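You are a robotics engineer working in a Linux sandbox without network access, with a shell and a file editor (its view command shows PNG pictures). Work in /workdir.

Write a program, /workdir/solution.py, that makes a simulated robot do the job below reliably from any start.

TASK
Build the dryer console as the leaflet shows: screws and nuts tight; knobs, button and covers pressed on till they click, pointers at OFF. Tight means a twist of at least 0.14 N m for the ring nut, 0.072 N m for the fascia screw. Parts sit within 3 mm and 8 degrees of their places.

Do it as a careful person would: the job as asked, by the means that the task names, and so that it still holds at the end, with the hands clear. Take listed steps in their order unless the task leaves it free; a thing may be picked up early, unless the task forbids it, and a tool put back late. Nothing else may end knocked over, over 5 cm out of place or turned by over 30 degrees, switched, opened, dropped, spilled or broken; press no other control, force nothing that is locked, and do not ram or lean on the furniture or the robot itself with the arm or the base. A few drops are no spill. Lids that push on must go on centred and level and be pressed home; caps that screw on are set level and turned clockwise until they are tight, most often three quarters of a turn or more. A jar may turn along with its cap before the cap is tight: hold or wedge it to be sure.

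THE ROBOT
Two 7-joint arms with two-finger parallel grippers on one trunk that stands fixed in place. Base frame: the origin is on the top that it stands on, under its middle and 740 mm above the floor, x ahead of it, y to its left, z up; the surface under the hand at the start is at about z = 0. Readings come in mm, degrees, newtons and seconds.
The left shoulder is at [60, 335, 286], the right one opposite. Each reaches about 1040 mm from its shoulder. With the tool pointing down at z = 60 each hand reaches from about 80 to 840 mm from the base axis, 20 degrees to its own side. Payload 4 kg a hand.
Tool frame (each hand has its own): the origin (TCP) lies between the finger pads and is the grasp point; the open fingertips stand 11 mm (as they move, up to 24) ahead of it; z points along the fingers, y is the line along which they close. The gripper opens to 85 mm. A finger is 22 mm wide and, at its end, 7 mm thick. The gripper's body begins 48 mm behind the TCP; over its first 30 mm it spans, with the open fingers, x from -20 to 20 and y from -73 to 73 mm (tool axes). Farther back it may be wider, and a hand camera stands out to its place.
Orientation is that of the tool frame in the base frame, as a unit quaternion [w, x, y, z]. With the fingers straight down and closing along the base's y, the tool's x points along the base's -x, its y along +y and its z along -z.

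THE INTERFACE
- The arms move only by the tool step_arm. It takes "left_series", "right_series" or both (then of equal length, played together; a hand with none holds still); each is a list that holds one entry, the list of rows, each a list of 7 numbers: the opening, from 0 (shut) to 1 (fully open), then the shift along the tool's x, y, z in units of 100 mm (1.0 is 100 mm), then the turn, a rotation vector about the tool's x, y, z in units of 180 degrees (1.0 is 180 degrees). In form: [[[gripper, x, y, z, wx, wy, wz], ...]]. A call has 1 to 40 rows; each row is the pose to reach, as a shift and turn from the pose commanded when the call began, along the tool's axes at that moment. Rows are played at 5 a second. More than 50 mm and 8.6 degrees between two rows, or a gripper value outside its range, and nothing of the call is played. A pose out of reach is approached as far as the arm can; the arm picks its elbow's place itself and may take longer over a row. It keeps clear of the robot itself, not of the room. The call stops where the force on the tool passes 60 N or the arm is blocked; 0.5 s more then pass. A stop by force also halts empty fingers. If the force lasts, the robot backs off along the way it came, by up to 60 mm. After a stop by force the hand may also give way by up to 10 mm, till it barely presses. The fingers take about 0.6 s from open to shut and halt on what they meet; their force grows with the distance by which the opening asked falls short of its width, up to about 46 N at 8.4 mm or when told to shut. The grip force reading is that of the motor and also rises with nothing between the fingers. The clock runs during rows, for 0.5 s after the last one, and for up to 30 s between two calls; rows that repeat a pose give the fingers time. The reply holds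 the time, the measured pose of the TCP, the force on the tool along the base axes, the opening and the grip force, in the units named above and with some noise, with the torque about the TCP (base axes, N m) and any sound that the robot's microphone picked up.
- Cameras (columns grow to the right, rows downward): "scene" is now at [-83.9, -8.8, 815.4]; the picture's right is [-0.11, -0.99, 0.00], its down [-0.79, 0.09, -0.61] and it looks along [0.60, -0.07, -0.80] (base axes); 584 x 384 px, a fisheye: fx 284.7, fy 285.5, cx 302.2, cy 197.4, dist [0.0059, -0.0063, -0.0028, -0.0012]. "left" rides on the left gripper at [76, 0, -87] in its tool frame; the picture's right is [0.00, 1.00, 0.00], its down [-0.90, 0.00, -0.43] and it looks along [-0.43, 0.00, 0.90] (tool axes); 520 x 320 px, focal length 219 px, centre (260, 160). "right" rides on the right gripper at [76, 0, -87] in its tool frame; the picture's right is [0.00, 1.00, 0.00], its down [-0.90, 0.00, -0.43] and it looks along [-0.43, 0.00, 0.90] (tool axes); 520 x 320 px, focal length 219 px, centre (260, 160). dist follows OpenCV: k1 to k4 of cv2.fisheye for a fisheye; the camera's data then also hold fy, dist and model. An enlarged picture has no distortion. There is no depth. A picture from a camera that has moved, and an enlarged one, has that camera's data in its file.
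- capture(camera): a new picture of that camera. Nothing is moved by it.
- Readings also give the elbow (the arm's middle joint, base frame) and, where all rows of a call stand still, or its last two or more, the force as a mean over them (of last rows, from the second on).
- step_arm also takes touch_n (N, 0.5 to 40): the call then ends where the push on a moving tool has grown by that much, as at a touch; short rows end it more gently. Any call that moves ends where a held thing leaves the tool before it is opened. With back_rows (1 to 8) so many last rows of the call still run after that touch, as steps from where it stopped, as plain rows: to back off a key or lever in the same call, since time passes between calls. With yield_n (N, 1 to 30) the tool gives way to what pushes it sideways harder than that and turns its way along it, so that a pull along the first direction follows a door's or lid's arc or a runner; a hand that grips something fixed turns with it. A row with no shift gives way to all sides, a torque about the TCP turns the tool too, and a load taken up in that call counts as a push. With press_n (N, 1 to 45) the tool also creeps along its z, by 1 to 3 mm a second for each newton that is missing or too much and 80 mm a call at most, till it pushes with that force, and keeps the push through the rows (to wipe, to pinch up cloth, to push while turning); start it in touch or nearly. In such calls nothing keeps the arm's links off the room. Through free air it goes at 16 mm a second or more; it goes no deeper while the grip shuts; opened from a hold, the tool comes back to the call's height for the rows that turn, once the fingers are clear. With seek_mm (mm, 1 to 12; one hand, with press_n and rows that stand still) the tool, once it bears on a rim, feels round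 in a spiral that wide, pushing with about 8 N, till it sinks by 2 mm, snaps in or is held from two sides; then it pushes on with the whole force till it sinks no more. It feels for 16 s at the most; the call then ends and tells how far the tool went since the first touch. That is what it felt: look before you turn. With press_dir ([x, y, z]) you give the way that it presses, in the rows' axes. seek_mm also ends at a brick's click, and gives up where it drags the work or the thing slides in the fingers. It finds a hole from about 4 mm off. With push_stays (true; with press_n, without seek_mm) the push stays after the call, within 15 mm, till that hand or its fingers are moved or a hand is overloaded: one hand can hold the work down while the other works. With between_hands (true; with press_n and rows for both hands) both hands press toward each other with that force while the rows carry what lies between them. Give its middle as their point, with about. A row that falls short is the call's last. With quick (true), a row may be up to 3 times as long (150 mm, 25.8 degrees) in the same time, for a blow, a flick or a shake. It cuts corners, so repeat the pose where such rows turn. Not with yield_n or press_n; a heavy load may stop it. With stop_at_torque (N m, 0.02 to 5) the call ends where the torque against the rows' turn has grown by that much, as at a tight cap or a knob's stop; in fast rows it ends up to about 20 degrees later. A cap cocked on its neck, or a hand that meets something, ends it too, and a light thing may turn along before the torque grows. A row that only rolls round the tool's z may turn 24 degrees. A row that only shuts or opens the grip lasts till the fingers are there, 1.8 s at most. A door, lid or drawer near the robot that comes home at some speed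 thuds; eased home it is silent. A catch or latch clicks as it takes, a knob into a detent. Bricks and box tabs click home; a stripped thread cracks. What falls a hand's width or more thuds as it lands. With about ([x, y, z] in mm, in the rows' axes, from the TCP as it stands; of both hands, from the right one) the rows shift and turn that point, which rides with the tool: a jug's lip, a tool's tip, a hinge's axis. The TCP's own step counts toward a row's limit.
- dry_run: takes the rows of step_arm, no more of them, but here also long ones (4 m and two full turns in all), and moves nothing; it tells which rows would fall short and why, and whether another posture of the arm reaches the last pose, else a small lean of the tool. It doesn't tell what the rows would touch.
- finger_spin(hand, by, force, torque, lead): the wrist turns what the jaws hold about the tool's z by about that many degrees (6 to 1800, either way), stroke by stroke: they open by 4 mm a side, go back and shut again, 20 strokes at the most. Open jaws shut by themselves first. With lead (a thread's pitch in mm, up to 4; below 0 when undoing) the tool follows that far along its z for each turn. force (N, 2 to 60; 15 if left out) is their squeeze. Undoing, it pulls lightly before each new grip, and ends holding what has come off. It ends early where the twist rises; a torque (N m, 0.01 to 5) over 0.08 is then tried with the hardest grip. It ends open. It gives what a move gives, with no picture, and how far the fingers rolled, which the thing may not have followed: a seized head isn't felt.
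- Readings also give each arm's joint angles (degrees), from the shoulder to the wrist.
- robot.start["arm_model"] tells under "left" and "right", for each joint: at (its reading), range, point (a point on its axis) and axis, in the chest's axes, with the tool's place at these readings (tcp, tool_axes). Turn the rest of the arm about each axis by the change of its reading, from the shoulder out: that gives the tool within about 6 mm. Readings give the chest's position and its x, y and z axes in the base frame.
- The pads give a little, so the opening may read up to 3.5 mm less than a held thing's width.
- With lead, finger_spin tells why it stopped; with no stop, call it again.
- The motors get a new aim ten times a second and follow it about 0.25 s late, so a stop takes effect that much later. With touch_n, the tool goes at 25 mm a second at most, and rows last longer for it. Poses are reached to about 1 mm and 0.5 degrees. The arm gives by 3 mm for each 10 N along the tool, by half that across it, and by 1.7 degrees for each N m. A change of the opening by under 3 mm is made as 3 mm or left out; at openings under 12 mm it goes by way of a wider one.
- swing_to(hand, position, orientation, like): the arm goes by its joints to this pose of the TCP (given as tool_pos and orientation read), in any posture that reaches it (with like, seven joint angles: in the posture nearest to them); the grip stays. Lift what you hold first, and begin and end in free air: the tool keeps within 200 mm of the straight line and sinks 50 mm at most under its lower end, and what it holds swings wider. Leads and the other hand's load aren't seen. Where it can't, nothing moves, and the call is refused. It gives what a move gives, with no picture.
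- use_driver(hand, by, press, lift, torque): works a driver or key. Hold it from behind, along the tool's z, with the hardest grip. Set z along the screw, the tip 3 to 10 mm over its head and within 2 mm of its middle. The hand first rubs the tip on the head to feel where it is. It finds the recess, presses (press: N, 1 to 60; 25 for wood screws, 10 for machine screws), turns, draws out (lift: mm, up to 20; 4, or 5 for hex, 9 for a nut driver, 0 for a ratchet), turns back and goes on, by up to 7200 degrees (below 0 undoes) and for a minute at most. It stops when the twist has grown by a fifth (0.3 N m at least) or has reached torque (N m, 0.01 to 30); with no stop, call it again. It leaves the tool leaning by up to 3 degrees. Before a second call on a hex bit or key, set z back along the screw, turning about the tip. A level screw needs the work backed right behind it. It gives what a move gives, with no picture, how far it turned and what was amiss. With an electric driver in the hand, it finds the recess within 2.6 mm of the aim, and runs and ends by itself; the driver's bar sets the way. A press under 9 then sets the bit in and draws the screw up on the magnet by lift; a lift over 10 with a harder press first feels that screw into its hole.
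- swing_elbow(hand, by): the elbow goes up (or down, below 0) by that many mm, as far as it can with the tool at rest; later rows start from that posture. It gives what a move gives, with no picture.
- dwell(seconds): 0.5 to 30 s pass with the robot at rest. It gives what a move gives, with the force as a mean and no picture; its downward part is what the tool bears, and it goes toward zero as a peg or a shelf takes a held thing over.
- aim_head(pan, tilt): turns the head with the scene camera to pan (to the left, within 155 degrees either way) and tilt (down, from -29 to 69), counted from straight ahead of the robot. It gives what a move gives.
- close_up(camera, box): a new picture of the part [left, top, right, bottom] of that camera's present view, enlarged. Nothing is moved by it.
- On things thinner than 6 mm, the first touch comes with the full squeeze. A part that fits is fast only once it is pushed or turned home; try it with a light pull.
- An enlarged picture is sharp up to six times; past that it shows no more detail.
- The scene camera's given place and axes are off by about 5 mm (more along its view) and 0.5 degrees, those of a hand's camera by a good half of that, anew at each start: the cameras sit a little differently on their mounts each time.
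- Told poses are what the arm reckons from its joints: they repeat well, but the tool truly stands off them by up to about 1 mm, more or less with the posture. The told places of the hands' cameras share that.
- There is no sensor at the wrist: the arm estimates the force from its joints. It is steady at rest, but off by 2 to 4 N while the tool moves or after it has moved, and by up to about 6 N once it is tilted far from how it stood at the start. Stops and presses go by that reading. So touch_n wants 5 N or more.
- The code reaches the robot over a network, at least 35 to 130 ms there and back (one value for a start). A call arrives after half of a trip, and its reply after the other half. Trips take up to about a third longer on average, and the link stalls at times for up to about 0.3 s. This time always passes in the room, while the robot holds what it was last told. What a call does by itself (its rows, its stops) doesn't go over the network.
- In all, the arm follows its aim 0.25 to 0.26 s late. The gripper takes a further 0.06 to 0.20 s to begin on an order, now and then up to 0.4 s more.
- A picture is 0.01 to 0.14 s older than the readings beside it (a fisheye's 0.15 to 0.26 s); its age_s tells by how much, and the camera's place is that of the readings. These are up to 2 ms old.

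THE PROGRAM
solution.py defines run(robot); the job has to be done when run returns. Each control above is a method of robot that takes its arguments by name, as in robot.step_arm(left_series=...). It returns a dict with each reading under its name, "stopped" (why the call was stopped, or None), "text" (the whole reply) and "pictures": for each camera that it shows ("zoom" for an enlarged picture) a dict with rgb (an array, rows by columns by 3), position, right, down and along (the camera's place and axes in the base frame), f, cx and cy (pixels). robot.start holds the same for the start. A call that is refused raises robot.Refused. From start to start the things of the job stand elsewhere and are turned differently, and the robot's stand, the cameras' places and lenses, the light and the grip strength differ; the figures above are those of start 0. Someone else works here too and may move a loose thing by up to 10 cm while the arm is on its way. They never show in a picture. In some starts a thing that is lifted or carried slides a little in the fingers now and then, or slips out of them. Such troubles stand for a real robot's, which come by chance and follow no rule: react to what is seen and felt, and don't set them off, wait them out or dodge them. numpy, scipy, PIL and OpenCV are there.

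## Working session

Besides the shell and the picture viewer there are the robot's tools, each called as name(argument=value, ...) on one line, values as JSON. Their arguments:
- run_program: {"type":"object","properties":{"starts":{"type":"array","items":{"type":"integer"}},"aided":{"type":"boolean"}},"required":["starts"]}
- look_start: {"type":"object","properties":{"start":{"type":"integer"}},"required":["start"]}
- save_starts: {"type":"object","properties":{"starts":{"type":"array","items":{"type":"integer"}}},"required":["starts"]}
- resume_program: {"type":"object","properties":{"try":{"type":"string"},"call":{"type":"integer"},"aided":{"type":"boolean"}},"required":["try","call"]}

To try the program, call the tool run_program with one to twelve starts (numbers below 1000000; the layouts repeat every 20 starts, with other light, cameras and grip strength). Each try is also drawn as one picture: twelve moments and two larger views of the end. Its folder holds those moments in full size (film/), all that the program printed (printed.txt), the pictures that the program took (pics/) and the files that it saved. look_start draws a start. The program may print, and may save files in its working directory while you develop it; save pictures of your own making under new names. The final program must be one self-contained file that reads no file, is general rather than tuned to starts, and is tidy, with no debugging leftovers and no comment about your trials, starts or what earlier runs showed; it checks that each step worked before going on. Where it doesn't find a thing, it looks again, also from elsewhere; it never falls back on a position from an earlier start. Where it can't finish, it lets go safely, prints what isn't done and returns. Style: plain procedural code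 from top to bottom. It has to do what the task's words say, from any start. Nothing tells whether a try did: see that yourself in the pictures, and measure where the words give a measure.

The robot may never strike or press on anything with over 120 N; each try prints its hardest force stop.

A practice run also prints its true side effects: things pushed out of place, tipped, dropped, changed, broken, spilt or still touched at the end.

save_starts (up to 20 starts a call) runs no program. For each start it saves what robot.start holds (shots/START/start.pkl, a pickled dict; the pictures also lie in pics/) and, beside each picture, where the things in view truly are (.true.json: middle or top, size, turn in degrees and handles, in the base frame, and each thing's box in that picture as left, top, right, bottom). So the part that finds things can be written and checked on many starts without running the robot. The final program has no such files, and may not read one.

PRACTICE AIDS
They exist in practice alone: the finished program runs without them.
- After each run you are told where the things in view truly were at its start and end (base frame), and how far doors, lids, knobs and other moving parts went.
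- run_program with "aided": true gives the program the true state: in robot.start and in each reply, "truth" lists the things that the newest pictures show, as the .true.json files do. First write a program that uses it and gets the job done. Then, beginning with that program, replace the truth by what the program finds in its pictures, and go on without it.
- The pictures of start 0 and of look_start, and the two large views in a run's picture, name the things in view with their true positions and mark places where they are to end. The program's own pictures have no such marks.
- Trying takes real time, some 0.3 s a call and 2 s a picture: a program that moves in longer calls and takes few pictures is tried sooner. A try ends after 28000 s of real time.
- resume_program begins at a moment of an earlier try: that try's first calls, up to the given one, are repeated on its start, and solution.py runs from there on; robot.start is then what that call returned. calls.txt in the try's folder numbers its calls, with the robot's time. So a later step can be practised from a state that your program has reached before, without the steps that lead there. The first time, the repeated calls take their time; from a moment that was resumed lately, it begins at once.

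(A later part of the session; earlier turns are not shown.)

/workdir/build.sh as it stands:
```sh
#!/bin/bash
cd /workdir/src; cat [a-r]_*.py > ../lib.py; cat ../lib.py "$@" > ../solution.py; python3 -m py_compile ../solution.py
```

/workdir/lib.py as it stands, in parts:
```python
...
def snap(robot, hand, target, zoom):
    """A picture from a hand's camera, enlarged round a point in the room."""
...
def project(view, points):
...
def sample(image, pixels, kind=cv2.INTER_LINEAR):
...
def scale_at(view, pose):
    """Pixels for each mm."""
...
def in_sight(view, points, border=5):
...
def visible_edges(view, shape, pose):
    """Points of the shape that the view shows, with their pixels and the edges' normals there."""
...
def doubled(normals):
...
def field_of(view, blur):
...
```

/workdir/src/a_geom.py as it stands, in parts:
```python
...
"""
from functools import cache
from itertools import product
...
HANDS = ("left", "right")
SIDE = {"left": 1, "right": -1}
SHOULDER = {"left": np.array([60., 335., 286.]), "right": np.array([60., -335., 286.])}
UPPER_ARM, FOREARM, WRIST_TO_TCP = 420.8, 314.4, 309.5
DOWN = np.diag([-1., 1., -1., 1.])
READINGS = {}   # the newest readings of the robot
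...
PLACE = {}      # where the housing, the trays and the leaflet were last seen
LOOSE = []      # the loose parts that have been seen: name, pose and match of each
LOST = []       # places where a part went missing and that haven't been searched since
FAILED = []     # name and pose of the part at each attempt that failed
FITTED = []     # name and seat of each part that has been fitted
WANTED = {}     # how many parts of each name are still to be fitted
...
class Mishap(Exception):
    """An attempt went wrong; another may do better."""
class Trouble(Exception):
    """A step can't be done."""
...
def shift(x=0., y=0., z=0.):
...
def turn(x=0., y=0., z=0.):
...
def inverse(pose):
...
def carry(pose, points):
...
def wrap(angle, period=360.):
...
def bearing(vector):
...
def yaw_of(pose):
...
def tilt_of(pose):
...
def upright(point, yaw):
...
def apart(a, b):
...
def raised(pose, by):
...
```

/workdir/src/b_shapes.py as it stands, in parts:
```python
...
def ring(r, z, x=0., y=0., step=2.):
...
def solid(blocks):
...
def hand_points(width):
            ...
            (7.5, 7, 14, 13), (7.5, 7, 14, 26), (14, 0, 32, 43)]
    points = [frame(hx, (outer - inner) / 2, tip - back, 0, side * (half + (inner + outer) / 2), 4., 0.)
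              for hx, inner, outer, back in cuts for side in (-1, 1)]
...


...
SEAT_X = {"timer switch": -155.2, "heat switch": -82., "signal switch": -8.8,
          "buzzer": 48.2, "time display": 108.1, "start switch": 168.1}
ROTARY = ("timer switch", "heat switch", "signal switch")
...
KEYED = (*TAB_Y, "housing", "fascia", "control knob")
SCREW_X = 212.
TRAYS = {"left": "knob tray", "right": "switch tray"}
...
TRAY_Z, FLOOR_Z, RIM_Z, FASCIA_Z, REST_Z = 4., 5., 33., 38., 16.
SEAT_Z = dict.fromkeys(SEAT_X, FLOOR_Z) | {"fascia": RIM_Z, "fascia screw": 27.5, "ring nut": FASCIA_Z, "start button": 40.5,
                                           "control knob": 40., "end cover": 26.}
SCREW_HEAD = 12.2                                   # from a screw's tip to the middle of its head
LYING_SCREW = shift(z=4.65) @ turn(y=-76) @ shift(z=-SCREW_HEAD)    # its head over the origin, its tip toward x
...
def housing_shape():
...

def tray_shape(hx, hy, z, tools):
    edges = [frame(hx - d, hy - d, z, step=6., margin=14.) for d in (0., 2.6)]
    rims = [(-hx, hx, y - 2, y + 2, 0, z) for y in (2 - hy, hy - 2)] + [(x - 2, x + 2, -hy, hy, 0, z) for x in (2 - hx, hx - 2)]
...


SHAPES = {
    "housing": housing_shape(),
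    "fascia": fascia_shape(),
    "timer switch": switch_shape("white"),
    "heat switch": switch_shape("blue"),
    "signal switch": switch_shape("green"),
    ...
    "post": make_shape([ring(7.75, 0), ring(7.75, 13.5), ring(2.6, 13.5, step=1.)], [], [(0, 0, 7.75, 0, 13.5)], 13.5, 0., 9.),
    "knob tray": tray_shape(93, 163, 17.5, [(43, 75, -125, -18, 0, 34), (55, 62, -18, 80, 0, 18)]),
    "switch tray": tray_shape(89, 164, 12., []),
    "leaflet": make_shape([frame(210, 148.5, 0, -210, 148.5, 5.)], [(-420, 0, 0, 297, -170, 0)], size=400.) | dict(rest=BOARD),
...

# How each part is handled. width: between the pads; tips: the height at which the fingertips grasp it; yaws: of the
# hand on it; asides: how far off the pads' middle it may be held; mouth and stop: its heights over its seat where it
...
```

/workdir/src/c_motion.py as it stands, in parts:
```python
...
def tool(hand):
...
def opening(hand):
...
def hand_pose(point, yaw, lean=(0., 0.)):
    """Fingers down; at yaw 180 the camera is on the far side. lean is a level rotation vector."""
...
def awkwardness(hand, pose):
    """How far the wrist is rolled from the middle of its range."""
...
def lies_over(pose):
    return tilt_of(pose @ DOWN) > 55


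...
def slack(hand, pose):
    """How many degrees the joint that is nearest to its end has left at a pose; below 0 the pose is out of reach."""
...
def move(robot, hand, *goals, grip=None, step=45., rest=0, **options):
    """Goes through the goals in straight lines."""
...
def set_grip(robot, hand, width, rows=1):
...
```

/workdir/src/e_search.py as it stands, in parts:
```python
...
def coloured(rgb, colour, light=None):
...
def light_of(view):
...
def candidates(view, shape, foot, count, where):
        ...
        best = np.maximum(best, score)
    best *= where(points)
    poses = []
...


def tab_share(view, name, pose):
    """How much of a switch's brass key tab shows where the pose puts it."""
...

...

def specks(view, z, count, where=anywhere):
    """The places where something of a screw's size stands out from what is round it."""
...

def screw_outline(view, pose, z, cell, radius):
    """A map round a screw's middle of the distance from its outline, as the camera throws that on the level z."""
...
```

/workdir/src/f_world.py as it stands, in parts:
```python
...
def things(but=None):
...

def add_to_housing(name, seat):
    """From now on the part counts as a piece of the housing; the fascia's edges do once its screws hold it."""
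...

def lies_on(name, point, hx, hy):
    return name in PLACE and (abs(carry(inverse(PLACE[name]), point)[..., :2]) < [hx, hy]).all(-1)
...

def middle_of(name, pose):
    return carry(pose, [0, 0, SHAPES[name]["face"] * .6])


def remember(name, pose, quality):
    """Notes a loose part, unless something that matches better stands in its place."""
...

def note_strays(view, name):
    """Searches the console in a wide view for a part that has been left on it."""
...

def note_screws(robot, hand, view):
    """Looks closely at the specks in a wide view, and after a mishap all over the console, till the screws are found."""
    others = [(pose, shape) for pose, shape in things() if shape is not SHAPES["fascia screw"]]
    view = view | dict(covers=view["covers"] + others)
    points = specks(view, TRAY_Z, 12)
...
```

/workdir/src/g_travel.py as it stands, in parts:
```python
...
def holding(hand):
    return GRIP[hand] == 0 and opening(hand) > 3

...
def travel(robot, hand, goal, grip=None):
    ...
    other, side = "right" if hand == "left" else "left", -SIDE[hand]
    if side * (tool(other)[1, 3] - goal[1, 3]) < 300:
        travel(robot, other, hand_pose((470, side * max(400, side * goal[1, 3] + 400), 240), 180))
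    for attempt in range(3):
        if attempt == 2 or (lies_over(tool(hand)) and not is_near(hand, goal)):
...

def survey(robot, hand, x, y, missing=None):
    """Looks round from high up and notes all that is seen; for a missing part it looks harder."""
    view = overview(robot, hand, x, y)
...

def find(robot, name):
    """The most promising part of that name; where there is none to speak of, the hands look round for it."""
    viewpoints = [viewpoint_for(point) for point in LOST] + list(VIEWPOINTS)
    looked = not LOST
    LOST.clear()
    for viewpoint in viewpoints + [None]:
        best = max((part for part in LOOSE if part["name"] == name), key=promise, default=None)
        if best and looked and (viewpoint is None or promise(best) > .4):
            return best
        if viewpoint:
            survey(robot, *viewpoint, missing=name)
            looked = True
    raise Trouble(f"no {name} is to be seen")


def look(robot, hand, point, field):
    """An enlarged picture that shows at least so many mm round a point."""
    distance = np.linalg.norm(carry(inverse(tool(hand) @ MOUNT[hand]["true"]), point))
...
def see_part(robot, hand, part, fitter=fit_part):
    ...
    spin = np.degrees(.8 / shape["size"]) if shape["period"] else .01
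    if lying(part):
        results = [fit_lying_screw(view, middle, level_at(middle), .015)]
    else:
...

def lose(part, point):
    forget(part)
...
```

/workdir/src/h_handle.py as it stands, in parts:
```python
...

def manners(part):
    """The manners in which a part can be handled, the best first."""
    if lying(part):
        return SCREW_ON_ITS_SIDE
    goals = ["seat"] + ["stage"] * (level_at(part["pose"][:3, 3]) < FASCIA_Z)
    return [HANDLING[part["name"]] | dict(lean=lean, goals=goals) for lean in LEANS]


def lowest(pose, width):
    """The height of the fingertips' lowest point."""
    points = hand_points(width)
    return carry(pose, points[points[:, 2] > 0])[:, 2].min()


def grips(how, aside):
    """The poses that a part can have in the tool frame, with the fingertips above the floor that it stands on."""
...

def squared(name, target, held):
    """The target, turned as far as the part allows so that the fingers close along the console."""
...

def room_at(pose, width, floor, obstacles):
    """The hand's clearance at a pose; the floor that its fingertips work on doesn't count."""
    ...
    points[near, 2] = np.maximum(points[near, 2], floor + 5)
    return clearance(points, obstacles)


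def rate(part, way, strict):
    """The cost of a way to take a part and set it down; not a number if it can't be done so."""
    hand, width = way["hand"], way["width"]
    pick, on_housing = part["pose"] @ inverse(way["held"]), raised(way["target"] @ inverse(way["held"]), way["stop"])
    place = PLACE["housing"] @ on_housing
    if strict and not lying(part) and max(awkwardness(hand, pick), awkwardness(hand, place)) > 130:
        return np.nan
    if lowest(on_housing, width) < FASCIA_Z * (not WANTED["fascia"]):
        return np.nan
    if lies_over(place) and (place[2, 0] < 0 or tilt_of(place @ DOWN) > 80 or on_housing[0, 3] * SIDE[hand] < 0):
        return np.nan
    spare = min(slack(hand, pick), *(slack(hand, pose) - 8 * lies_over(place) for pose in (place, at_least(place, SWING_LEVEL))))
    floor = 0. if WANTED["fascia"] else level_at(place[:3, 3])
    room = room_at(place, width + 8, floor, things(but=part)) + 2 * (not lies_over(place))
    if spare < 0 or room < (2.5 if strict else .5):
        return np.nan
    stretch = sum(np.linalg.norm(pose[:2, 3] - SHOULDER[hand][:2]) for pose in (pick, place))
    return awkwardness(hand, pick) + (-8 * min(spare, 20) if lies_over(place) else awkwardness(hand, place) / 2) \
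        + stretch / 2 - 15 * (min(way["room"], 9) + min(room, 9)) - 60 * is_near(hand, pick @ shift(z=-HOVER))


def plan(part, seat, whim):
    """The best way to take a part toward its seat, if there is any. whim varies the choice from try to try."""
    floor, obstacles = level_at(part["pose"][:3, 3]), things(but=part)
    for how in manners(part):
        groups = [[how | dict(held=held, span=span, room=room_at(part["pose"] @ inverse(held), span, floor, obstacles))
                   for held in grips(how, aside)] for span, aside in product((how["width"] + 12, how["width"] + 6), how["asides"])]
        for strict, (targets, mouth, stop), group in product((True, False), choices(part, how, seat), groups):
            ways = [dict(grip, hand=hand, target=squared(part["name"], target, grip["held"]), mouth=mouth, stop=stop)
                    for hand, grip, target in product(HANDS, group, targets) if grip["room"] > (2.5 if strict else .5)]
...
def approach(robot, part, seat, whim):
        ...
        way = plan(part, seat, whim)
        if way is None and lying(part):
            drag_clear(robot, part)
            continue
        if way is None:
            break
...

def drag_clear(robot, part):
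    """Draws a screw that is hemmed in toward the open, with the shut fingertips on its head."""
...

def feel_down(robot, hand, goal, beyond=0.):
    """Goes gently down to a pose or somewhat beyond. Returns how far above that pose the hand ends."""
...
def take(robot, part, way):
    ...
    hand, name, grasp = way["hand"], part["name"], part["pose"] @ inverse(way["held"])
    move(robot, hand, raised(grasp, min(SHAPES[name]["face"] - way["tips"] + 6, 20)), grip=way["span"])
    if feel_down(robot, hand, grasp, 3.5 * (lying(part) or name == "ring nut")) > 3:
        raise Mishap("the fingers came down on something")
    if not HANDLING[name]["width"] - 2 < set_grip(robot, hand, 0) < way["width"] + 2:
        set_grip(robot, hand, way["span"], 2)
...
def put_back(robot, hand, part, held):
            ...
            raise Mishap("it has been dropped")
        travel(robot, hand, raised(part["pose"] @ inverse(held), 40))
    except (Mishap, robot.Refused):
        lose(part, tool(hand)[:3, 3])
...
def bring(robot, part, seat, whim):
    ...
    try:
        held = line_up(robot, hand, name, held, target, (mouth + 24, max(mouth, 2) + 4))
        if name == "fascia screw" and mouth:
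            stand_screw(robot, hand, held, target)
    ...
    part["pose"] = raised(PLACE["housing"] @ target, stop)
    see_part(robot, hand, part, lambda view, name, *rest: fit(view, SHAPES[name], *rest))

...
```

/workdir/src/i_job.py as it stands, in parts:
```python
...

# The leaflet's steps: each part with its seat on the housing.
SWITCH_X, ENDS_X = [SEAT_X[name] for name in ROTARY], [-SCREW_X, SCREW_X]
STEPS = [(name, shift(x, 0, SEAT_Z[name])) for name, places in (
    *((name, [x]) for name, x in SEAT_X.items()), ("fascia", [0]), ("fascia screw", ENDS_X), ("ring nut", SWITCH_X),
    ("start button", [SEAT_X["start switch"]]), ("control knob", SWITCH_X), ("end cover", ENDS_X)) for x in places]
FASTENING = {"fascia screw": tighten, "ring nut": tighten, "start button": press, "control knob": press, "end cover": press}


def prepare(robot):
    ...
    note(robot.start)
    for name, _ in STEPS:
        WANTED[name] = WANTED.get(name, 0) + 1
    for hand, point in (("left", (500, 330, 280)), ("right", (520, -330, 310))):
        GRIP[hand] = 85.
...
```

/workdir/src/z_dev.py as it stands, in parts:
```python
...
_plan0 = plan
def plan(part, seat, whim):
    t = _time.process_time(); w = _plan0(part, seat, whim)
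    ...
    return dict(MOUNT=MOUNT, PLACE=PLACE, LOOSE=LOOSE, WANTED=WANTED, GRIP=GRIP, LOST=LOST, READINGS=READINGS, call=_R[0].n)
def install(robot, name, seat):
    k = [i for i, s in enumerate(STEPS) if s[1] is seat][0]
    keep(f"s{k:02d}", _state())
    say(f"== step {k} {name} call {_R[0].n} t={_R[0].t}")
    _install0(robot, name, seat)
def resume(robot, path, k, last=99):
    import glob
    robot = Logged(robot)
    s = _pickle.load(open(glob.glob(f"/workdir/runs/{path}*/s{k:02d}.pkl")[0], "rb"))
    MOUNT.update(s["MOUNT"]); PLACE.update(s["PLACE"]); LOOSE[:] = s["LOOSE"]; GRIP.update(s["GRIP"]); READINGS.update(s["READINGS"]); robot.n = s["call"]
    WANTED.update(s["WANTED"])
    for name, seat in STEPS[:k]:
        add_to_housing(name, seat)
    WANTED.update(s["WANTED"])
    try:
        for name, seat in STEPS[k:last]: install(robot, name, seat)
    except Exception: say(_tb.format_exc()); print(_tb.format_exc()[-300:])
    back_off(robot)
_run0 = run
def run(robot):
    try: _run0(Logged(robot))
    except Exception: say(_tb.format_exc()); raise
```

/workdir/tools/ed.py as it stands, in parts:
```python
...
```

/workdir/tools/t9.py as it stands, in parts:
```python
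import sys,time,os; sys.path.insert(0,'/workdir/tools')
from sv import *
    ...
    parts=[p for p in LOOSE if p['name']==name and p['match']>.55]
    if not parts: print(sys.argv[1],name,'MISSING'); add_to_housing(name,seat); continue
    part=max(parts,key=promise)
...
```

```bash
cd /workdir && cp -r src old/src033 && cat > /tmp/e1.py <<'E'
import sys; sys.path.insert(0,'/workdir/tools')
from ed import *
sub('b_shapes.py',
 ("side * (half + (inner + outer) / 2), 4., 0.)", "side * (half + (inner + outer) / 2), 2.3, 0.)"),
 ('''def tray_shape(hx, hy, z, tools):
    edges''','''def tray_shape(hx, hy, tools, z=12.):
    edges'''),
 ("tray_shape(93, 163, 17.5, [","tray_shape(94, 164.5, ["),
 ("tray_shape(89, 164, 12., [])","tray_shape(89, 164, [])"),
)
block('b_shapes.py',"# How each part is handled.",None,'''TABLE = solid([(-2000, 2000, -2000, 2000, -50, -5)]) | dict(size=2000.)

# How each part is handled. width: between the pads; tips: the height at which the fingertips grasp it; yaws: of the
# hand on it; asides: how far off the pads' middle it may be held; mouth and stop: its heights over its seat where it
# meets the seat's mouth and where it comes to a stop.
ALL_ROUND, ASIDES, LEANS = range(0, 360, 15), (0, 3, -3, 7, -7), (0, 12, -12, 24, -24, 36, -36)
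HANDLING = {name: dict(zip(("width", "tips", "yaws", "asides", "mouth", "stop"), row), base=np.eye(4)) for name, *row in (
    *((name, 33.9, 15., (90, 270), ASIDES, 8.5, 0.) for name in ROTARY),
    ("buzzer", 21.8, 13., ALL_ROUND, ASIDES, 8.5, 0.),
    ("time display", 43.9, 15., (90, 270), ASIDES, 8.5, 0.),
    ("start switch", 21.8, 16., (0, 90, 180, 270), ASIDES, 8.5, 0.),
    ("fascia", 58., .7, (0, 180), ASIDES, 15., 0.),
    ("fascia screw", 8.7, 7., ALL_ROUND, ASIDES, 10.5, 5.5),
    ("ring nut", 21.2, 1., ALL_ROUND, ASIDES, 9., 4.5),
    ("start button", 21.6, 4., ALL_ROUND, ASIDES, 7.5, 3.),
    ("control knob", 31.9, 12., ALL_ROUND, ASIDES, 21., 3.),
    ("end cover", 36., 13., (90, 270), (0, 14, -14, 24, -24), 7., 3.4))}

# A screw on its side is taken across its head, and stood in a hole by laying the hand over. Where that can't be done,
# it is taken in any manner that is free and laid on the fascia first.
BY_ITS_HEAD = HANDLING["fascia screw"] | dict(tips=.7, yaws=(0, 180), base=inverse(LYING_SCREW))
BY_ITS_SHANK = BY_ITS_HEAD | dict(width=4.8, asides=(0,), base=inverse(LYING_SCREW) @ shift(x=13))
ANYHOW = BY_ITS_HEAD | dict(width=14.5, yaws=ALL_ROUND, base=inverse(LYING_SCREW) @ shift(x=4))
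SCREW_ON_ITS_SIDE = [BY_ITS_HEAD | dict(lean=lean, asides=asides, goals=["seat"])
                     for lean, asides in ((-8, (4.5, 6.5)), (-3, (6, 8.5)), (-14, (2.5,)))] \\
    + [how | dict(lean=lean, goals=["fascia"]) for lean in LEANS[:5] for how in (BY_ITS_HEAD, BY_ITS_SHANK, ANYHOW)]

# Any other part that has toppled is taken with the hand leaning, and set on a tray with the hand leaning the other way.
# The girths, along its y and its x, leave room for a tab on either side.
RIGHTING_LEANS = (-35, 55, -45, 45, -25, 65)
GIRTHS = dict.fromkeys(ROTARY, (46., 46.)) | {"time display": (40., 44.), "end cover": (79., 36.), "control knob": (35.6, 35.6)}


''')
sub('c_motion.py',("tilt_of(pose @ DOWN) > 55","tilt_of(pose @ DOWN) > 30"))

# ---- search
block('e_search.py',"def specks(","def screw_outline",'''def peaks(score, least, count, spacing):
    """Row and column of the highest peaks in a map."""
    found = []
    while len(found) < count and score.max() > least:
        found.append(np.unravel_index(score.argmax(), score.shape))
        cv2.circle(score, (int(found[-1][1]), int(found[-1][0])), int(spacing), -1., -1)
    return found


def blobs(view, shape, count):
    """The places where something of a shape's colour and size shows against the table."""
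    points, rgb, _, seen = from_above(view, 0., 2.)
    paint = coloured(rgb, shape["colour"], light_of(view)).astype(np.float32)
    size = min(shape["size"], 25) / 2
    score = cv2.GaussianBlur(paint * seen, (0, 0), .4 * size) - cv2.GaussianBlur(paint, (0, 0), 1.5 * size)
    return [points[peak] for peak in peaks(score, .25, count, 2 * size)]


def resting(name, attitude):
    """The pose of a part that lies in that attitude on the level 0, with its middle over the origin."""
    return shift(*-middle_of(name, attitude)[:2], -carry(attitude, SHAPES[name]["edges"][:, :3])[:, 2].min()) @ attitude


def fit_tumbled(view, name, point, levels):
    """The pose and match of a part that leans or lies anyhow on one of the levels, about in line with a point."""
    shape, guesses = SHAPES[name], []
    steps = np.array(list(product(np.arange(-15, 16, 1.5), np.arange(-15, 16, 1.5), [0])))
    field = field_of(view, float(max(1., np.round(scale_at(view, shift(*point))))))
    for level, tilt, spin in product(levels, (0, 20, 40, 90, 115, 180), range(0, int(shape["period"]) or 1, 90)):
        rest = raised(resting(name, turn(y=tilt) @ turn(z=spin)), level)
        middle = on_plane(view, project(view, [point]), middle_of(name, rest)[2])[0]
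        offsets = project(view, middle + steps) - project(view, middle)
        for yaw in range(0, 360 if tilt % 180 else int(shape["period"]) or 1, 10):
            pose = upright([*middle[:2], 0], yaw) @ rest
            _, pixels, normals = visible_edges(view, shape, pose)
            if len(pixels) > 30:
                score = np.clip((sample(field, pixels + offsets[:, None]) * doubled(normals)).sum(2), -.3, 1).mean(1)
                guesses.append((shift(*steps[score.argmax()]) @ pose, score.max()))
    best = sorted(guesses, key=match_of)[-6:]
    return max((fit_leaning(view, name, pose) for pose, _ in best), key=match_of, default=(np.eye(4), 0.))


def fit_leaning(view, name, prior):
    return fit_part(view, name, prior, [2, 2, 3, 4, 4, 4], shift(*middle_of(name, prior)))


def specks(view, z, count):
    """The places where something of a screw's size stands out from what is round it."""
    points, rgb, _, seen = from_above(view, z, 1.)
    ground = cv2.medianBlur(rgb, 21)
    bare = seen & (ground[..., 0] > .9 * ground[..., 1]) & (ground.mean(2) > .4 * light_of(view))
    contrast = np.linalg.norm(np.sqrt(rgb.astype(np.float32)) - np.sqrt(ground.astype(np.float32)), axis=2)
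    contrast = cv2.GaussianBlur(contrast * cv2.erode(bare.astype(np.uint8), np.ones((3, 3))), (0, 0), 2.5)
    steps = ring(13, 0, step=3.)[:13, :2].round().astype(int)
    lines = [np.minimum(np.roll(contrast, step, (0, 1)), np.roll(contrast, -step, (0, 1))) for step in steps]
    return [points[peak] for peak in peaks(contrast - 1.3 * np.max(lines, axis=0), .5, count, 9)]


''')
block('e_search.py',"    best *= where(points)","def tab_share",'''    return [upright([*points[peak][:2], foot], 90 + wrap(best_yaw[peak] - 90, shape["period"] or 1))
            for peak in peaks(best * where(points), .12, count, min(shape["size"] / 2, 12) / cell)]


def middle_of(name, pose):
    return carry(pose, [0, 0, SHAPES[name]["face"] * .6])


''')
sub('f_world.py',('''def middle_of(name, pose):
    return carry(pose, [0, 0, SHAPES[name]["face"] * .6])


''',''))
block('f_world.py',"def add_to_housing","def lies_on",'''def update_console():
    """Makes the fitted parts pieces of the housing's shape; the fascia's edges count once its screws hold it."""
    housing = SHAPES["housing"]
    housing.update(housing_shape())
    WANTED.update(Counter(name for name, _ in STEPS))
    for name, seat in FITTED:
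        part, (x, y, z) = SHAPES[name], seat[:3, 3]
        WANTED[name] -= 1
        housing["blocks"] += [np.add(block, [x, x, y, y, z, z]) for block in part["blocks"]]
        housing["drums"] += [np.add(drum, [x, y, 0, z, z]) for drum in part["drums"]]
        housing["edges"] = np.vstack([housing["edges"], part["edges"] + [x, y, z, 0, 0, 0]])
        if name == "fascia":
            housing["edges"] = housing["edges"][(abs(housing["edges"][:, :3]) > [222, 29, FASCIA_Z]).any(1)]
        if name == "fascia screw" and not WANTED[name]:
            housing["edges"] = np.vstack([housing["edges"], SHAPES["fascia"]["edges"] + [0, 0, RIM_Z, 0, 0, 0]])


''')
block('f_world.py',"def note_strays",None,'''def is_fitted(name, pose):
    """Whether what looks like a loose part is one that has been fitted there."""
    middle = shift(*middle_of(name, pose))
    return any(apart(PLACE["housing"] @ seat, middle) < (18 if other == name else 10) for other, seat in FITTED
               if other == name or (tilt_of(pose) > 45 and other != "fascia"))


def promise(part):
    """How well a part matched, with more for one on the console or a tray and less for each attempt that failed there."""
    failures = sum(name == part["name"] and apart(pose, part["pose"]) < 20 for name, pose in FAILED)
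    level = level_at(part["pose"][:3, 3])
    return part["match"] + (.1 * (level > 0) + .3 * (level > TRAY_Z) if part["match"] > .55 else -.2) - .1 * failures


def all_found(name):
    return sum(part["name"] == name and min(part["match"], promise(part)) > .6 for part in LOOSE) >= WANTED[name]


def note_strays(view, name):
    """Searches the console in a wide view for a part that has been left on it."""
    view = view | dict(covers=view["covers"] + [(PLACE["housing"], SHAPES["housing"])])
    feet = {SEAT_Z[name] + HANDLING[name][key] for key in ("stop", "mouth")} | {FLOOR_Z if WANTED["fascia"] else FASCIA_Z}
    for pose, quality in sorted((found for foot in feet for found in search(view, name, foot, 4, on_console)), key=match_of):
        if quality > .55 and not is_fitted(name, pose):
            remember(name, pose, quality)


def note_tumbled(robot, hand, view, name):
    """Looks closely at what has a part's colour in a wide view, till the part is found however it lies."""
    shape, eye = SHAPES[name], view["camera"][:3, 3]
    others = [(pose, other) for pose, other in things() if other is not SHAPES["housing"] and other is not shape]
    for point in blobs(view | dict(covers=view["covers"] + others), shape, 8):
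        if all_found(name):
            break
        close, level = snap(robot, hand, point, 150 / max(shape["size"], 30)), level_at(point + (eye - point) * RIM_Z / eye[2])
        close["covers"] += others + [(PLACE["housing"], SHAPES["housing"])]
        pose, quality = fit_tumbled(close, name, point, {RIM_Z: (FLOOR_Z, 15., RIM_Z), FASCIA_Z: (TRAY_Z, FASCIA_Z)}.get(level, [level]))
        body = shape | dict(dabs=shape["dabs"] * [.8, .8, .7])
        if quality > .55 and colour_share(close, body, pose) > .4 and not is_fitted(name, pose):
            remember(name, pose, quality)


def note_screws(robot, hand, view, thorough):
    """Looks closely at the specks in a wide view, and if need be all over the console, till the screws are found."""
    name = "fascia screw"
    others = [(pose, shape) for pose, shape in things() if shape is not SHAPES[name]]
    view = view | dict(covers=view["covers"] + others)
    points = specks(view, TRAY_Z, 12)
    if thorough:
        patches = carry(PLACE["housing"], list(product(range(-216, 217, 27), (-17, 17), [FASCIA_Z + 3])))
        points += [point for point in patches[in_sight(view, patches)] if apart(shift(*point), view["camera"]) < 190]
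    for point in points:
        if all_found(name):
            break
        close = snap(robot, hand, point, 6.)
        close["covers"] += others
        pose, quality = fit(close, SHAPES["post"], upright(point, 0), [5, 5, .1, .01, .01, .01])
        if quality > .6 and not on_console(point):
            remember("post", pose, quality)
            continue
        pose, quality = fit_lying_screw(close, point, level_at(point), .003)
        if quality > .47 and in_sight(close, carry(pose, [[0, 0, 5], [0, 0, SCREW_HEAD]])).all() and not is_fitted(name, pose):
            remember(name, pose, quality)
''')
sub('a_geom.py',("from functools import cache","from collections import Counter\nfrom functools import cache"))
sub('b_shapes.py',('''SCREW_HEAD = 12.2 ''','''
# The leaflet's steps: each part with its seat on the housing.
SWITCH_X, ENDS_X = [SEAT_X[name] for name in ROTARY], [-SCREW_X, SCREW_X]
STEPS = [(name, shift(x, 0, SEAT_Z[name])) for name, places in (
    *((name, [x]) for name, x in SEAT_X.items()), ("fascia", [0]), ("fascia screw", ENDS_X), ("ring nut", SWITCH_X),
    ("start button", [SEAT_X["start switch"]]), ("control knob", SWITCH_X), ("end cover", ENDS_X)) for x in places]

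SCREW_HEAD = 12.2 '''))

# ---- travel
sub('g_travel.py',
 ("opening(hand) > 3","opening(hand) > 2.5"),
 ('''    if side * (tool(other)[1, 3] - goal[1, 3]) < 300:
        travel(robot, other, hand_pose((470, side * max(400, side * goal[1, 3] + 400), 240), 180))
''','''    across = max(side * carry(goal, [[0, 0, 0], [0, 0, -WRIST_TO_TCP]])[:, 1])
    if side * tool(other)[1, 3] - across < 300:
        travel(robot, other, hand_pose((470, side * np.clip(across + 400, 400, 750), 240), 180))
'''),
 ('''def survey(robot, hand, x, y, missing=None):
    """Looks round from high up and notes all that is seen; for a missing part it looks harder."""''',
  '''def survey(robot, hand, x, y, missing=None, thorough=False):
    """Looks round from high up and notes all that is seen; a thorough look also finds a missing part that has fallen."""'''),
 ('''        note_screws(robot, hand, view)
    elif missing and FAILED:
        note_strays(view, missing)
''','''        note_screws(robot, hand, view, thorough)
    elif thorough:
        note_strays(view, missing)
        note_tumbled(robot, hand, view, missing)
'''),
)
block('g_travel.py',"def find(","def look(",'''def find(robot, name):
    """The most promising part of that name; where there is none to speak of, the hands look round for it."""
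    while LOST:
        survey(robot, *viewpoint_for(LOST.pop()), missing=name, thorough=True)
    for thorough, viewpoint in product((False, True), VIEWPOINTS):
        if any(part["name"] == name and promise(part) > .4 for part in LOOSE):
            break
        survey(robot, *viewpoint, missing=name, thorough=thorough)
    else:
        FAILED.clear()
    parts = [part for part in LOOSE if part["name"] == name]
    if not parts:
        raise Trouble(f"no {name} is to be seen")
    return max(parts, key=promise)


''')
block('g_travel.py',"    if lying(part):\n        results = [fit_lying","def lose(",'''    if lying(part) and name == "fascia screw":
        results = [fit_lying_screw(view, middle, level_at(middle), .015)]
    elif tilt_of(part["pose"]) > 10 and name != "fascia":
        results = [fit_leaning(view, name, part["pose"]) for _ in range(3)]
    else:
        results = [fitter(view, name, part["pose"], [1.5, 1.5, .3, .3, .3, spin], axes)]
        if results[0][1] < .65:
            pose, quality = fitter(view, name, part["pose"], [4, 4, 3, 3, 3, 3 * spin], axes)
            results.append((pose, quality - .05 - .02 * abs(pose[2, 3] - axes[2, 3]) * (results[0][1] > .5)))
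    part["pose"], quality = max(results, key=match_of)
    part["match"] = max(quality, .6)
    if quality < (.38 if lying(part) else .45):
        lose(part, middle)
        raise Mishap("it isn't where it was")


def see_as_set(robot, hand, part):
    """Like see_part, for a part that is known to have been set down the right way round."""
    see_part(robot, hand, part, lambda view, name, *rest: fit(view, SHAPES[name], *rest))


''')

# ---- handling
block('h_handle.py',"def manners(","def lowest(",'''def manners(part):
    """The manners in which a part can be handled, the best first."""
    name, how, tilt = part["name"], HANDLING[part["name"]], tilt_of(part["pose"])
    if not lying(part):
        return [how | dict(lean=lean, goals=["seat"] + ["fascia"] * (level_at(part["pose"][:3, 3]) < FASCIA_Z)) for lean in LEANS]
    if name == "fascia screw":
        return SCREW_ON_ITS_SIDE
    up, girths = bearing(part["pose"][2]), GIRTHS.get(name, [how["width"]] * 2)
    up = 90 * round(up / 90) if SHAPES[name]["period"] else up
    return [how | dict(width=girths[round(spin / 90) % 2], yaws=[spin + 180 * (lean > 0)], lean=lean - np.sign(lean) * tilt,
                       goals=["tray"], rest=resting(name, turn(y=min(0, 90 - tilt)) @ turn(z=-spin)))
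            for lean in RIGHTING_LEANS for spin in up + np.arange(0, 360 if tilt > 150 else 1, 90)]


''')
block('h_handle.py',"def squared(","def room_at(",'''def squared(part, target, held):
    """The target, turned as far as the part allows so that the fingers close along the console."""
    if part["name"] in KEYED or lying(part):
        return target
    return target @ turn(z=90 - yaw_of(inverse(held) @ DOWN))


def free_spots(part):
    """The places on each tray that have the most room round them."""
    obstacles = [thing for thing in things(but=part) if thing[1] is not SHAPES["switch tray"]]
    rings = [ring(r, 14, step=12.)[:, :3] for r in (0.1, 30, 60)]
    spots = [carry(PLACE[tray], list(product((-40, 0, 40), range(-105, 106, 35), [TRAY_Z]))) for tray in TRAYS.values() if tray in PLACE]
    return [spot for group in spots for spot in sorted(group, key=lambda spot: sum(clearance(spot + points, obstacles) for points in rings))[-3:]]


def choices(part, how, seat):
    """Where a part can go next, in the housing's frame and the best first, with the heights of mouth and stop there."""
    if "tray" in how["goals"]:
        return [([inverse(PLACE["housing"]) @ upright(spot, yaw) @ how["rest"] for spot in free_spots(part) for yaw in range(0, 360, 30)], 0., 0.)]
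    seats = [[seat]]
    if lying(part):
        seats = [[shift(x, 0, seat[2, 3]) @ turn(z=bearing([x, 0]) + yaw) for yaw in range(-50, 51, 10)]
                 for x in sorted({seat[0, 3], SCREW_X})]
    stages = [shift(x, 0, FASCIA_Z) @ inverse(how["base"]) for x in STAGE_X if not WANTED["fascia"]]
    return [(group, how["mouth"], how["stop"]) for group in seats if "seat" in how["goals"]] \\
        + [([stage], 0., 0.) for stage in stages if "fascia" in how["goals"] and apart(PLACE["housing"] @ stage, part["pose"]) > 20]


''')
block('h_handle.py',"def rate(","def plan(",'''def rate(part, way, strict):
    """The cost of a way to take a part and set it down; not a number if it can't be done so."""
    hand, width = way["hand"], way["width"]
    pick, on_housing = part["pose"] @ inverse(way["held"]), raised(way["target"] @ inverse(way["held"]), way["stop"])
    place = PLACE["housing"] @ on_housing
    if strict and not lying(part) and max(awkwardness(hand, pick), awkwardness(hand, place)) > 130:
        return np.nan
    if any(pose[2, 0] < -.75 or tilt_of(pose @ DOWN) > 80 for pose in (pick, place)):
        return np.nan
    if "tray" in way["goals"]:
        if lowest(place, width) < TRAY_Z + .5:
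            return np.nan
    elif lowest(on_housing, width) < FASCIA_Z * (not WANTED["fascia"]) or (lies_over(place) and on_housing[0, 3] * SIDE[hand] < 0):
        return np.nan
    poses = [pick, place, at_least(place, SWING_LEVEL)] + [at_least(pick, SWING_LEVEL)] * bool(lies_over(pick))
    spare = min(slack(hand, pose) - 8 * lies_over(pose) for pose in poses)
    if spare < 0:
        return np.nan
    floor = 0. if WANTED["fascia"] else level_at(place[:3, 3])
    room = room_at(place, width + 8, floor, things(but=part)) + 2 * (not lies_over(place))
    if room < (2.5 if strict else .5):
        return np.nan
    stretch = sum(np.linalg.norm(pose[:2, 3] - SHOULDER[hand][:2]) for pose in (pick, place))
    return awkwardness(hand, pick) + (-8 * min(spare, 20) if lies_over(place) else awkwardness(hand, place) / 2) \\
        + stretch / 2 - 15 * (min(way["room"], 9) + min(room, 9)) - 60 * is_near(hand, pick @ shift(z=-HOVER))


''')
sub('h_handle.py',
 ("return clearance(points, obstacles)","return clearance(points, obstacles + [(np.eye(4), TABLE)])"),
 ('''    floor, obstacles = level_at(part["pose"][:3, 3]), things(but=part)
''','''    floor, obstacles = level_at(part["pose"][:3, 3]), things(but=part)
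    bottom = carry(part["pose"], SHAPES[part["name"]]["edges"][:, :3])[:, 2].min()
'''),
 ('''                   for held in grips(how, aside)] for span, aside in product((how["width"] + 12, how["width"] + 6), how["asides"])]
        for strict, (targets, mouth, stop), group in product((True, False), choices(part, how, seat), groups):
''','''                   for held in grips(how, aside) if lowest(part["pose"] @ inverse(held), how["width"]) > bottom]
                  for span, aside in product((how["width"] + 12, how["width"] + 6), how["asides"])]
        for strict, (targets, mouth, stop), group in product((True, False), choices(part, how, seat), groups):
'''),
 ('squared(part["name"], target','squared(part, target'),
 ('''        if way is None and lying(part):
            drag_clear(robot, part)
            continue
''',''),
 ('''    move(robot, hand, raised(grasp, min(SHAPES[name]["face"] - way["tips"] + 6, 20)), grip=way["span"])''',
  '''    move(robot, hand, grasp @ shift(z=-min(SHAPES[name]["face"] - way["tips"] + 6, 20) - 15 * lies_over(grasp)), grip=way["span"])'''),
 ('3.5 * (lying(part) or name == "ring nut")','3.5 * (way["tips"] < 2 and name != "fascia")'),
 ('''    if not HANDLING[name]["width"] - 2 < set_grip(robot, hand, 0) < way["width"] + 2:''',
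  '''    least, most = (way["width"] - 2, way["width"] + 2) if way["mouth"] else (2.5, way["width"] + 5)
    if not least < set_grip(robot, hand, 0) < most:'''),
 ('''        travel(robot, hand, raised(part["pose"] @ inverse(held), 40))
''','''        move(robot, hand, at_least(tool(hand), SWING_LEVEL))
        travel(robot, hand, at_least(part["pose"] @ inverse(held), SWING_LEVEL))
'''),
 ('''        held = line_up(robot, hand, name, held, target, (mouth + 24, max(mouth, 2) + 4))
        if name''','''        if "tray" in way["goals"]:
            travel(robot, hand, raised(PLACE["housing"] @ target @ inverse(held), 25))
            feel_down(robot, hand, tool(hand), 35.)
            release(robot, hand)
            return lose(part, (PLACE["housing"] @ target)[:3, 3])
        held = line_up(robot, hand, name, held, target, (mouth + 24, max(mouth, 2) + 4))
        if name'''),
 ('''    see_part(robot, hand, part, lambda view, name, *rest: fit(view, SHAPES[name], *rest))''','''    see_as_set(robot, hand, part)'''),
)
block('h_handle.py',"def drag_clear(","def feel_down(",'')
block('i_job.py',"# The leaflet's steps","FASTENING",'')
sub('i_job.py',('''    for name, _ in STEPS:
        WANTED[name] = WANTED.get(name, 0) + 1
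''','''    update_console()
'''))
block('i_job.py',"def install(",None,'''def install(robot, name, seat):
    """Fits one part, and goes at it again where an attempt goes wrong. Returns how many attempts did."""
    FAILED.clear()
    mishaps = 0
    for _ in range(16):
        part = None
        try:
            part = find(robot, name)
            if not is_on(part, seat):
                bring(robot, part, seat, mishaps)
            if is_on(part, seat):
                if name in FASTENING:
                    FASTENING[name](robot, part, seat)
                forget(part)
                FITTED.append((name, seat))
                update_console()
                return mishaps
        except (Mishap, robot.Refused) as mishap:
            print(f"{name}: {mishap}; trying again")
            FAILED.extend([(name, part["pose"])] if part else [])
            mishaps += 1
            back_off(robot)
    raise Trouble(f"the {name} can't be fitted")


def check_seats(robot):
    """Looks over the parts that so far only stand in their seats, and puts back any that has been knocked out."""
    for _ in range(len(FITTED)):
        name, seat = FITTED.pop(0)
        update_console()
        part = dict(name=name, pose=PLACE["housing"] @ seat, match=.6)
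        LOOSE.append(part)
        try:
            see_as_set(robot, hand_over(robot, part, 65, 50), part)
        except Mishap as mishap:
            print(f"{name}: {mishap}")
        install(robot, name, seat)


def run(robot):
    try:
        prepare(robot)
        for name, seat in STEPS:
            if install(robot, name, seat) and WANTED["fascia"]:
                check_seats(robot)
        print("The console is built.")
    except (Trouble, Mishap, robot.Refused) as trouble:
        print(f"Stopped: {trouble}. Not fitted: {', '.join(f'{count} {name}' for name, count in WANTED.items() if count)}.")
    back_off(robot)
''')
sub('z_dev.py',('''    _install0(robot, name, seat)''','''    return _install0(robot, name, seat)'''),
('''    WANTED.update(s["WANTED"])
    for name, seat in STEPS[:k]:
        add_to_housing(name, seat)
    WANTED.update(s["WANTED"])
    try:
        for name, seat in STEPS[k:last]: install(robot, name, seat)
''','''    FITTED[:] = STEPS[:k]; update_console()
    if "left_tool_pos" in robot.start: READINGS.update({a: b for a, b in robot.start.items() if a.startswith(HANDS)})
    try:
        if before: before(robot)
        for name, seat in STEPS[k:last]:
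            if (install(robot, name, seat) or check) and WANTED["fascia"]: check_seats(robot); check = False
'''),("last=99):","last=99, before=None, check=False):"),
('''    keep(f"s{k:02d}", _state())''','''    if not __import__("os").path.exists(f"s{k:02d}.pkl"): keep(f"s{k:02d}", _state())'''))
E
python3 /tmp/e1.py && sed -i 's/add_to_housing(name,seat)/FITTED.append((name,seat)); update_console()/g' tools/t9.py && ./build.sh z_dev.py && python3 tools/chk.py; for r in 033_start32 033_start33 033_start35 033_start37 029_start15 029_start17 027_start4 027_start8; do python3 tools/t9.py $r screw; done
```

```text
undefined set()
unused {'BY_ITS_SHANK', 'ANYHOW', 'run'}
033_start32 fascia NO GRIP 0.0
033_start32  screw r 21 -8 | 309 130 26 96 -> -212 28 | tilt 68 slack 36 room 10 0.0s
033_start32  screw r 11 0 | 391 139 25 234 -> 137 40 | tilt 0 slack 50 room 3 0.1s
033_start32  screw l 21 -8 | 516 -102 64 100 -> 212 28 | tilt 68 slack 35 room 5 0.0s
033_start32 ng nut r 33 0 | 524 -149 63 205 -> -9 38 | tilt 0 slack 44 room 5 0.4s
033_start32 l knob r 44 0 | 513 -82 74 265 -> -155 40 | tilt 0 slack 47 room 12 0.4s
033_start33 switch r 46 12 | 716 -651 42 181 -> -9 5 | tilt 12 slack 26 room 8 0.1s
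033_start33 fascia NO GRIP 0.0
033_start33  screw r 21 -8 | 329 19 26 222 -> -212 28 | tilt 68 slack 35 room 10 0.0s
033_start33  screw l 21 -8 | 269 -6 26 138 -> 212 28 | tilt 68 slack 28 room 10 0.0s
033_start33 ng nut r 33 0 | 531 -181 63 193 -> -82 38 | tilt 0 slack 39 room 5 0.4s
033_start33 end cover MISSING
033_start35 fascia NO GRIP 0.0
033_start35  screw r 21 -8 | 485 188 26 210 -> -212 28 | tilt 68 slack 23 room 14 0.0s
033_start35  screw r 21 0 | 294 113 25 282 -> 150 40 | tilt 0 slack 51 room 10 0.1s
033_start35  screw l 21 -8 | 482 -37 64 86 -> 212 28 | tilt 68 slack 31 room 5 0.0s
033_start35 ng nut r 33 0 | 478 -98 63 206 -> -155 38 | tilt 0 slack 26 room 5 0.4s
033_start35 l knob r 44 0 | 482 -30 74 251 -> -82 40 | tilt 0 slack 30 room 12 0.4s
033_start37 fascia NO GRIP 0.0
033_start37  screw r 21 -8 | 447 227 26 348 -> -212 28 | tilt 68 slack 36 room 3 0.0s
033_start37  screw l 21 -8 | 349 205 26 -12 -> 212 28 | tilt 68 slack 34 room 10 0.0s
033_start37 ng nut r 33 0 | 468 -101 63 211 -> -155 38 | tilt 0 slack 28 room 5 0.4s
033_start37 ng nut r 33 0 | 468 -101 63 211 -> -82 38 | tilt 0 slack 29 room 5 0.4s
033_start37 l knob r 44 0 | 467 -33 74 256 -> -82 40 | tilt 0 slack 30 room 12 0.4s
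029_start15 fascia NO GRIP 0.0
029_start15  screw r 21 -8 | 483 188 26 210 -> -212 28 | tilt 68 slack 23 room 14 0.0s
029_start15  screw r 21 0 | 293 113 25 282 -> 150 40 | tilt 0 slack 50 room 10 0.1s
029_start15  screw l 21 -8 | 480 -38 64 87 -> 212 28 | tilt 68 slack 32 room 5 0.0s
029_start15 ng nut r 33 0 | 476 -98 63 207 -> -155 38 | tilt 0 slack 26 room 5 0.4s
029_start15 l knob r 44 0 | 480 -30 74 252 -> -82 40 | tilt 0 slack 29 room 12 0.4s
029_start17 fascia NO GRIP 0.0
029_start17  screw r 21 -8 | 349 205 26 348 -> -212 28 | tilt 68 slack 36 room 10 0.0s
029_start17  screw l 21 -8 | 447 228 26 342 -> 212 28 | tilt 68 slack 34 room 3 0.0s
029_start17 ng nut r 33 0 | 468 -102 63 211 -> -155 38 | tilt 0 slack 28 room 5 0.4s
029_start17 ng nut r 33 0 | 468 -102 63 211 -> -82 38 | tilt 0 slack 29 room 5 0.4s
029_start17 l knob r 44 0 | 467 -34 74 256 -> -155 40 | tilt 0 slack 29 room 12 0.4s
027_start4 fascia NO GRIP 0.0
027_start4  screw r 21 -8 | 469 105 30 300 -> -212 28 | tilt 68 slack 36 room 14 0.0s
027_start4  screw r 26 0 | 286 -13 25 219 -> 146 40 | tilt 0 slack 42 room 4 0.5s
027_start4  screw l 21 -8 | 489 -133 64 80 -> 212 28 | tilt 68 slack 27 room 5 0.0s
027_start4 ng nut r 33 0 | 480 -189 63 200 -> -82 38 | tilt 0 slack 25 room 5 0.4s
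027_start8 fascia NO GRIP 0.0
027_start8  screw r 21 -8 | 370 99 26 360 -> -212 28 | tilt 68 slack 36 room 10 0.0s
027_start8  screw l 21 -3 | 253 115 25 300 -> 212 28 | tilt 73 slack 21 room 1 0.1s
027_start8 l knob r 44 0 | 494 5 74 256 -> -155 40 | tilt 0 slack 35 room 12 0.4s
```

```bash
cd /workdir && python3 - <<'E'
import sys; sys.path.insert(0,'/workdir/tools')
from ed import *
sub('h_handle.py',('''    bottom = carry(part["pose"], SHAPES[part["name"]]["edges"][:, :3])[:, 2].min()''','''    bottom = carry(part["pose"], SHAPES[part["name"]]["edges"][:, :3])[:, 2].min(initial=part["pose"][2, 3])'''))
E
./build.sh z_dev.py; cat > tools/t10.py <<'E'
import sys,time; sys.path.insert(0,'/workdir/tools')
from sv import *
np.set_printoptions(precision=0,suppress=True,linewidth=170)
rng=np.random.default_rng(int(sys.argv[2]) if len(sys.argv)>2 else 1)
def state(run,k):
    s=pickle.load(open(f'/workdir/runs/{run}/s{k:02d}.pkl','rb'))
    PLACE.update(s['PLACE']); LOOSE[:]=s['LOOSE']; READINGS.update(s['READINGS']); FITTED[:]=STEPS[:k]; update_console()
if sys.argv[1]=='screw':
    res=Counter()
    for run in ('033_start32','033_start33','033_start35'):
        state(run,7); LOOSE[:]=[p for p in LOOSE if p['name']!='fascia screw']
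        for i in range(50):
            p=carry(PLACE['knob tray'],[rng.uniform(-100,100),rng.uniform(90,175),0]); p[2]=level_at(p)
            pose=upright(p,rng.uniform(0,360))@LYING_SCREW
            if clearance(carry(pose,SHAPES['fascia screw']['edges'][:,:3]),things())<0.3: continue
            t=time.time(); w=plan(dict(name='fascia screw',pose=pose,match=1),STEPS[7][1],0)
            res[None if w is None else (w['goals'][0],w['width'],w['lean'])]+=1
            if w is None: print(run,carry(inverse(PLACE['knob tray']),p),round(time.time()-t,1))
    print(res)
else:
  for k in (1,3,4,5,9,12,13,16):
    name=STEPS[k][0]; 
    for tilt in (90,117,180):
      if tilt==117 and k!=1 or tilt==180 and k in (1,5,9): continue
      res=Counter(); T=0
      for run in ('033_start33','033_start35','029_start3'):
        state(run,k); own=[p for p in LOOSE if p['name']==name]
        if not own: continue
        own=own[0]; forget(own); n=0
        while n<5:
            a=rng.uniform(0,1); p=own['pose'][:3,3]*a+(1-a)*(PLACE['housing']@STEPS[k][1])[:3,3]+rng.normal(0,25,3); p[2]=level_at(p)
            pose=upright(p,rng.uniform(0,360))@resting(name,turn(y=tilt)@turn(z=90*rng.integers(4)))
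            if p[2]==RIM_Z or clearance(carry(pose,SHAPES[name]['edges'][:,:3]+[0,0,0])+[0,0,.5],things())<0.3: continue
            n+=1; t=time.time(); w=plan(dict(name=name,pose=pose,match=1),STEPS[k][1],0); T=max(T,time.time()-t)
            res[None if w is None else round(w['lean']/5)*5]+=1
      print(name,tilt,dict(res),round(T,1))
E
(python3 tools/t10.py screw > /tmp/o1 2>&1 &) ; timeout 570 python3 tools/t10.py x; cat /tmp/o1
```

```text
heat switch 90 {65: 5, None: 2, 55: 7, -35: 1} 6.1
heat switch 117 {80: 9, 90: 3, None: 3} 6.2
buzzer 90 {55: 5, 65: 5, None: 5} 6.1
buzzer 180 {155: 6, None: 8, -125: 1} 2.0
time display 90 {55: 3, None: 9, 65: 3} 9.1
time display 180 {145: 13, 155: 1, -135: 1} 5.3
start switch 90 {None: 2, 65: 6, 55: 7} 4.6
ring nut 90 {65: 2, 55: 8, None: 5} 0.7
start button 90 {55: 11, None: 3, -25: 1} 0.5
start button 180 {None: 15} 1.1
control knob 90 {55: 10, 65: 1, None: 4} 4.9
control knob 180 {145: 15} 1.3
end cover 90 {55: 10, 65: 3, -25: 1, -35: 1} 2.8
end cover 180 {155: 10, None: 5} 1.2
033_start32 [-79. 144.   4.] 1.5
033_start33 [-28. 145.   4.] 1.4
033_start33 [-27. 155.   4.] 1.4
Counter({('seat', 8.7, -8): 35, ('fascia', 14.5, 0): 20, ('fascia', 4.8, 0): 6, ('fascia', 8.7, 0): 5, None: 3, ('seat', 8.7, -3): 2, ('seat', 8.7, -14): 1, ('fascia', 14.5, 24): 1, ('fascia', 14.5, 12): 1})
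```

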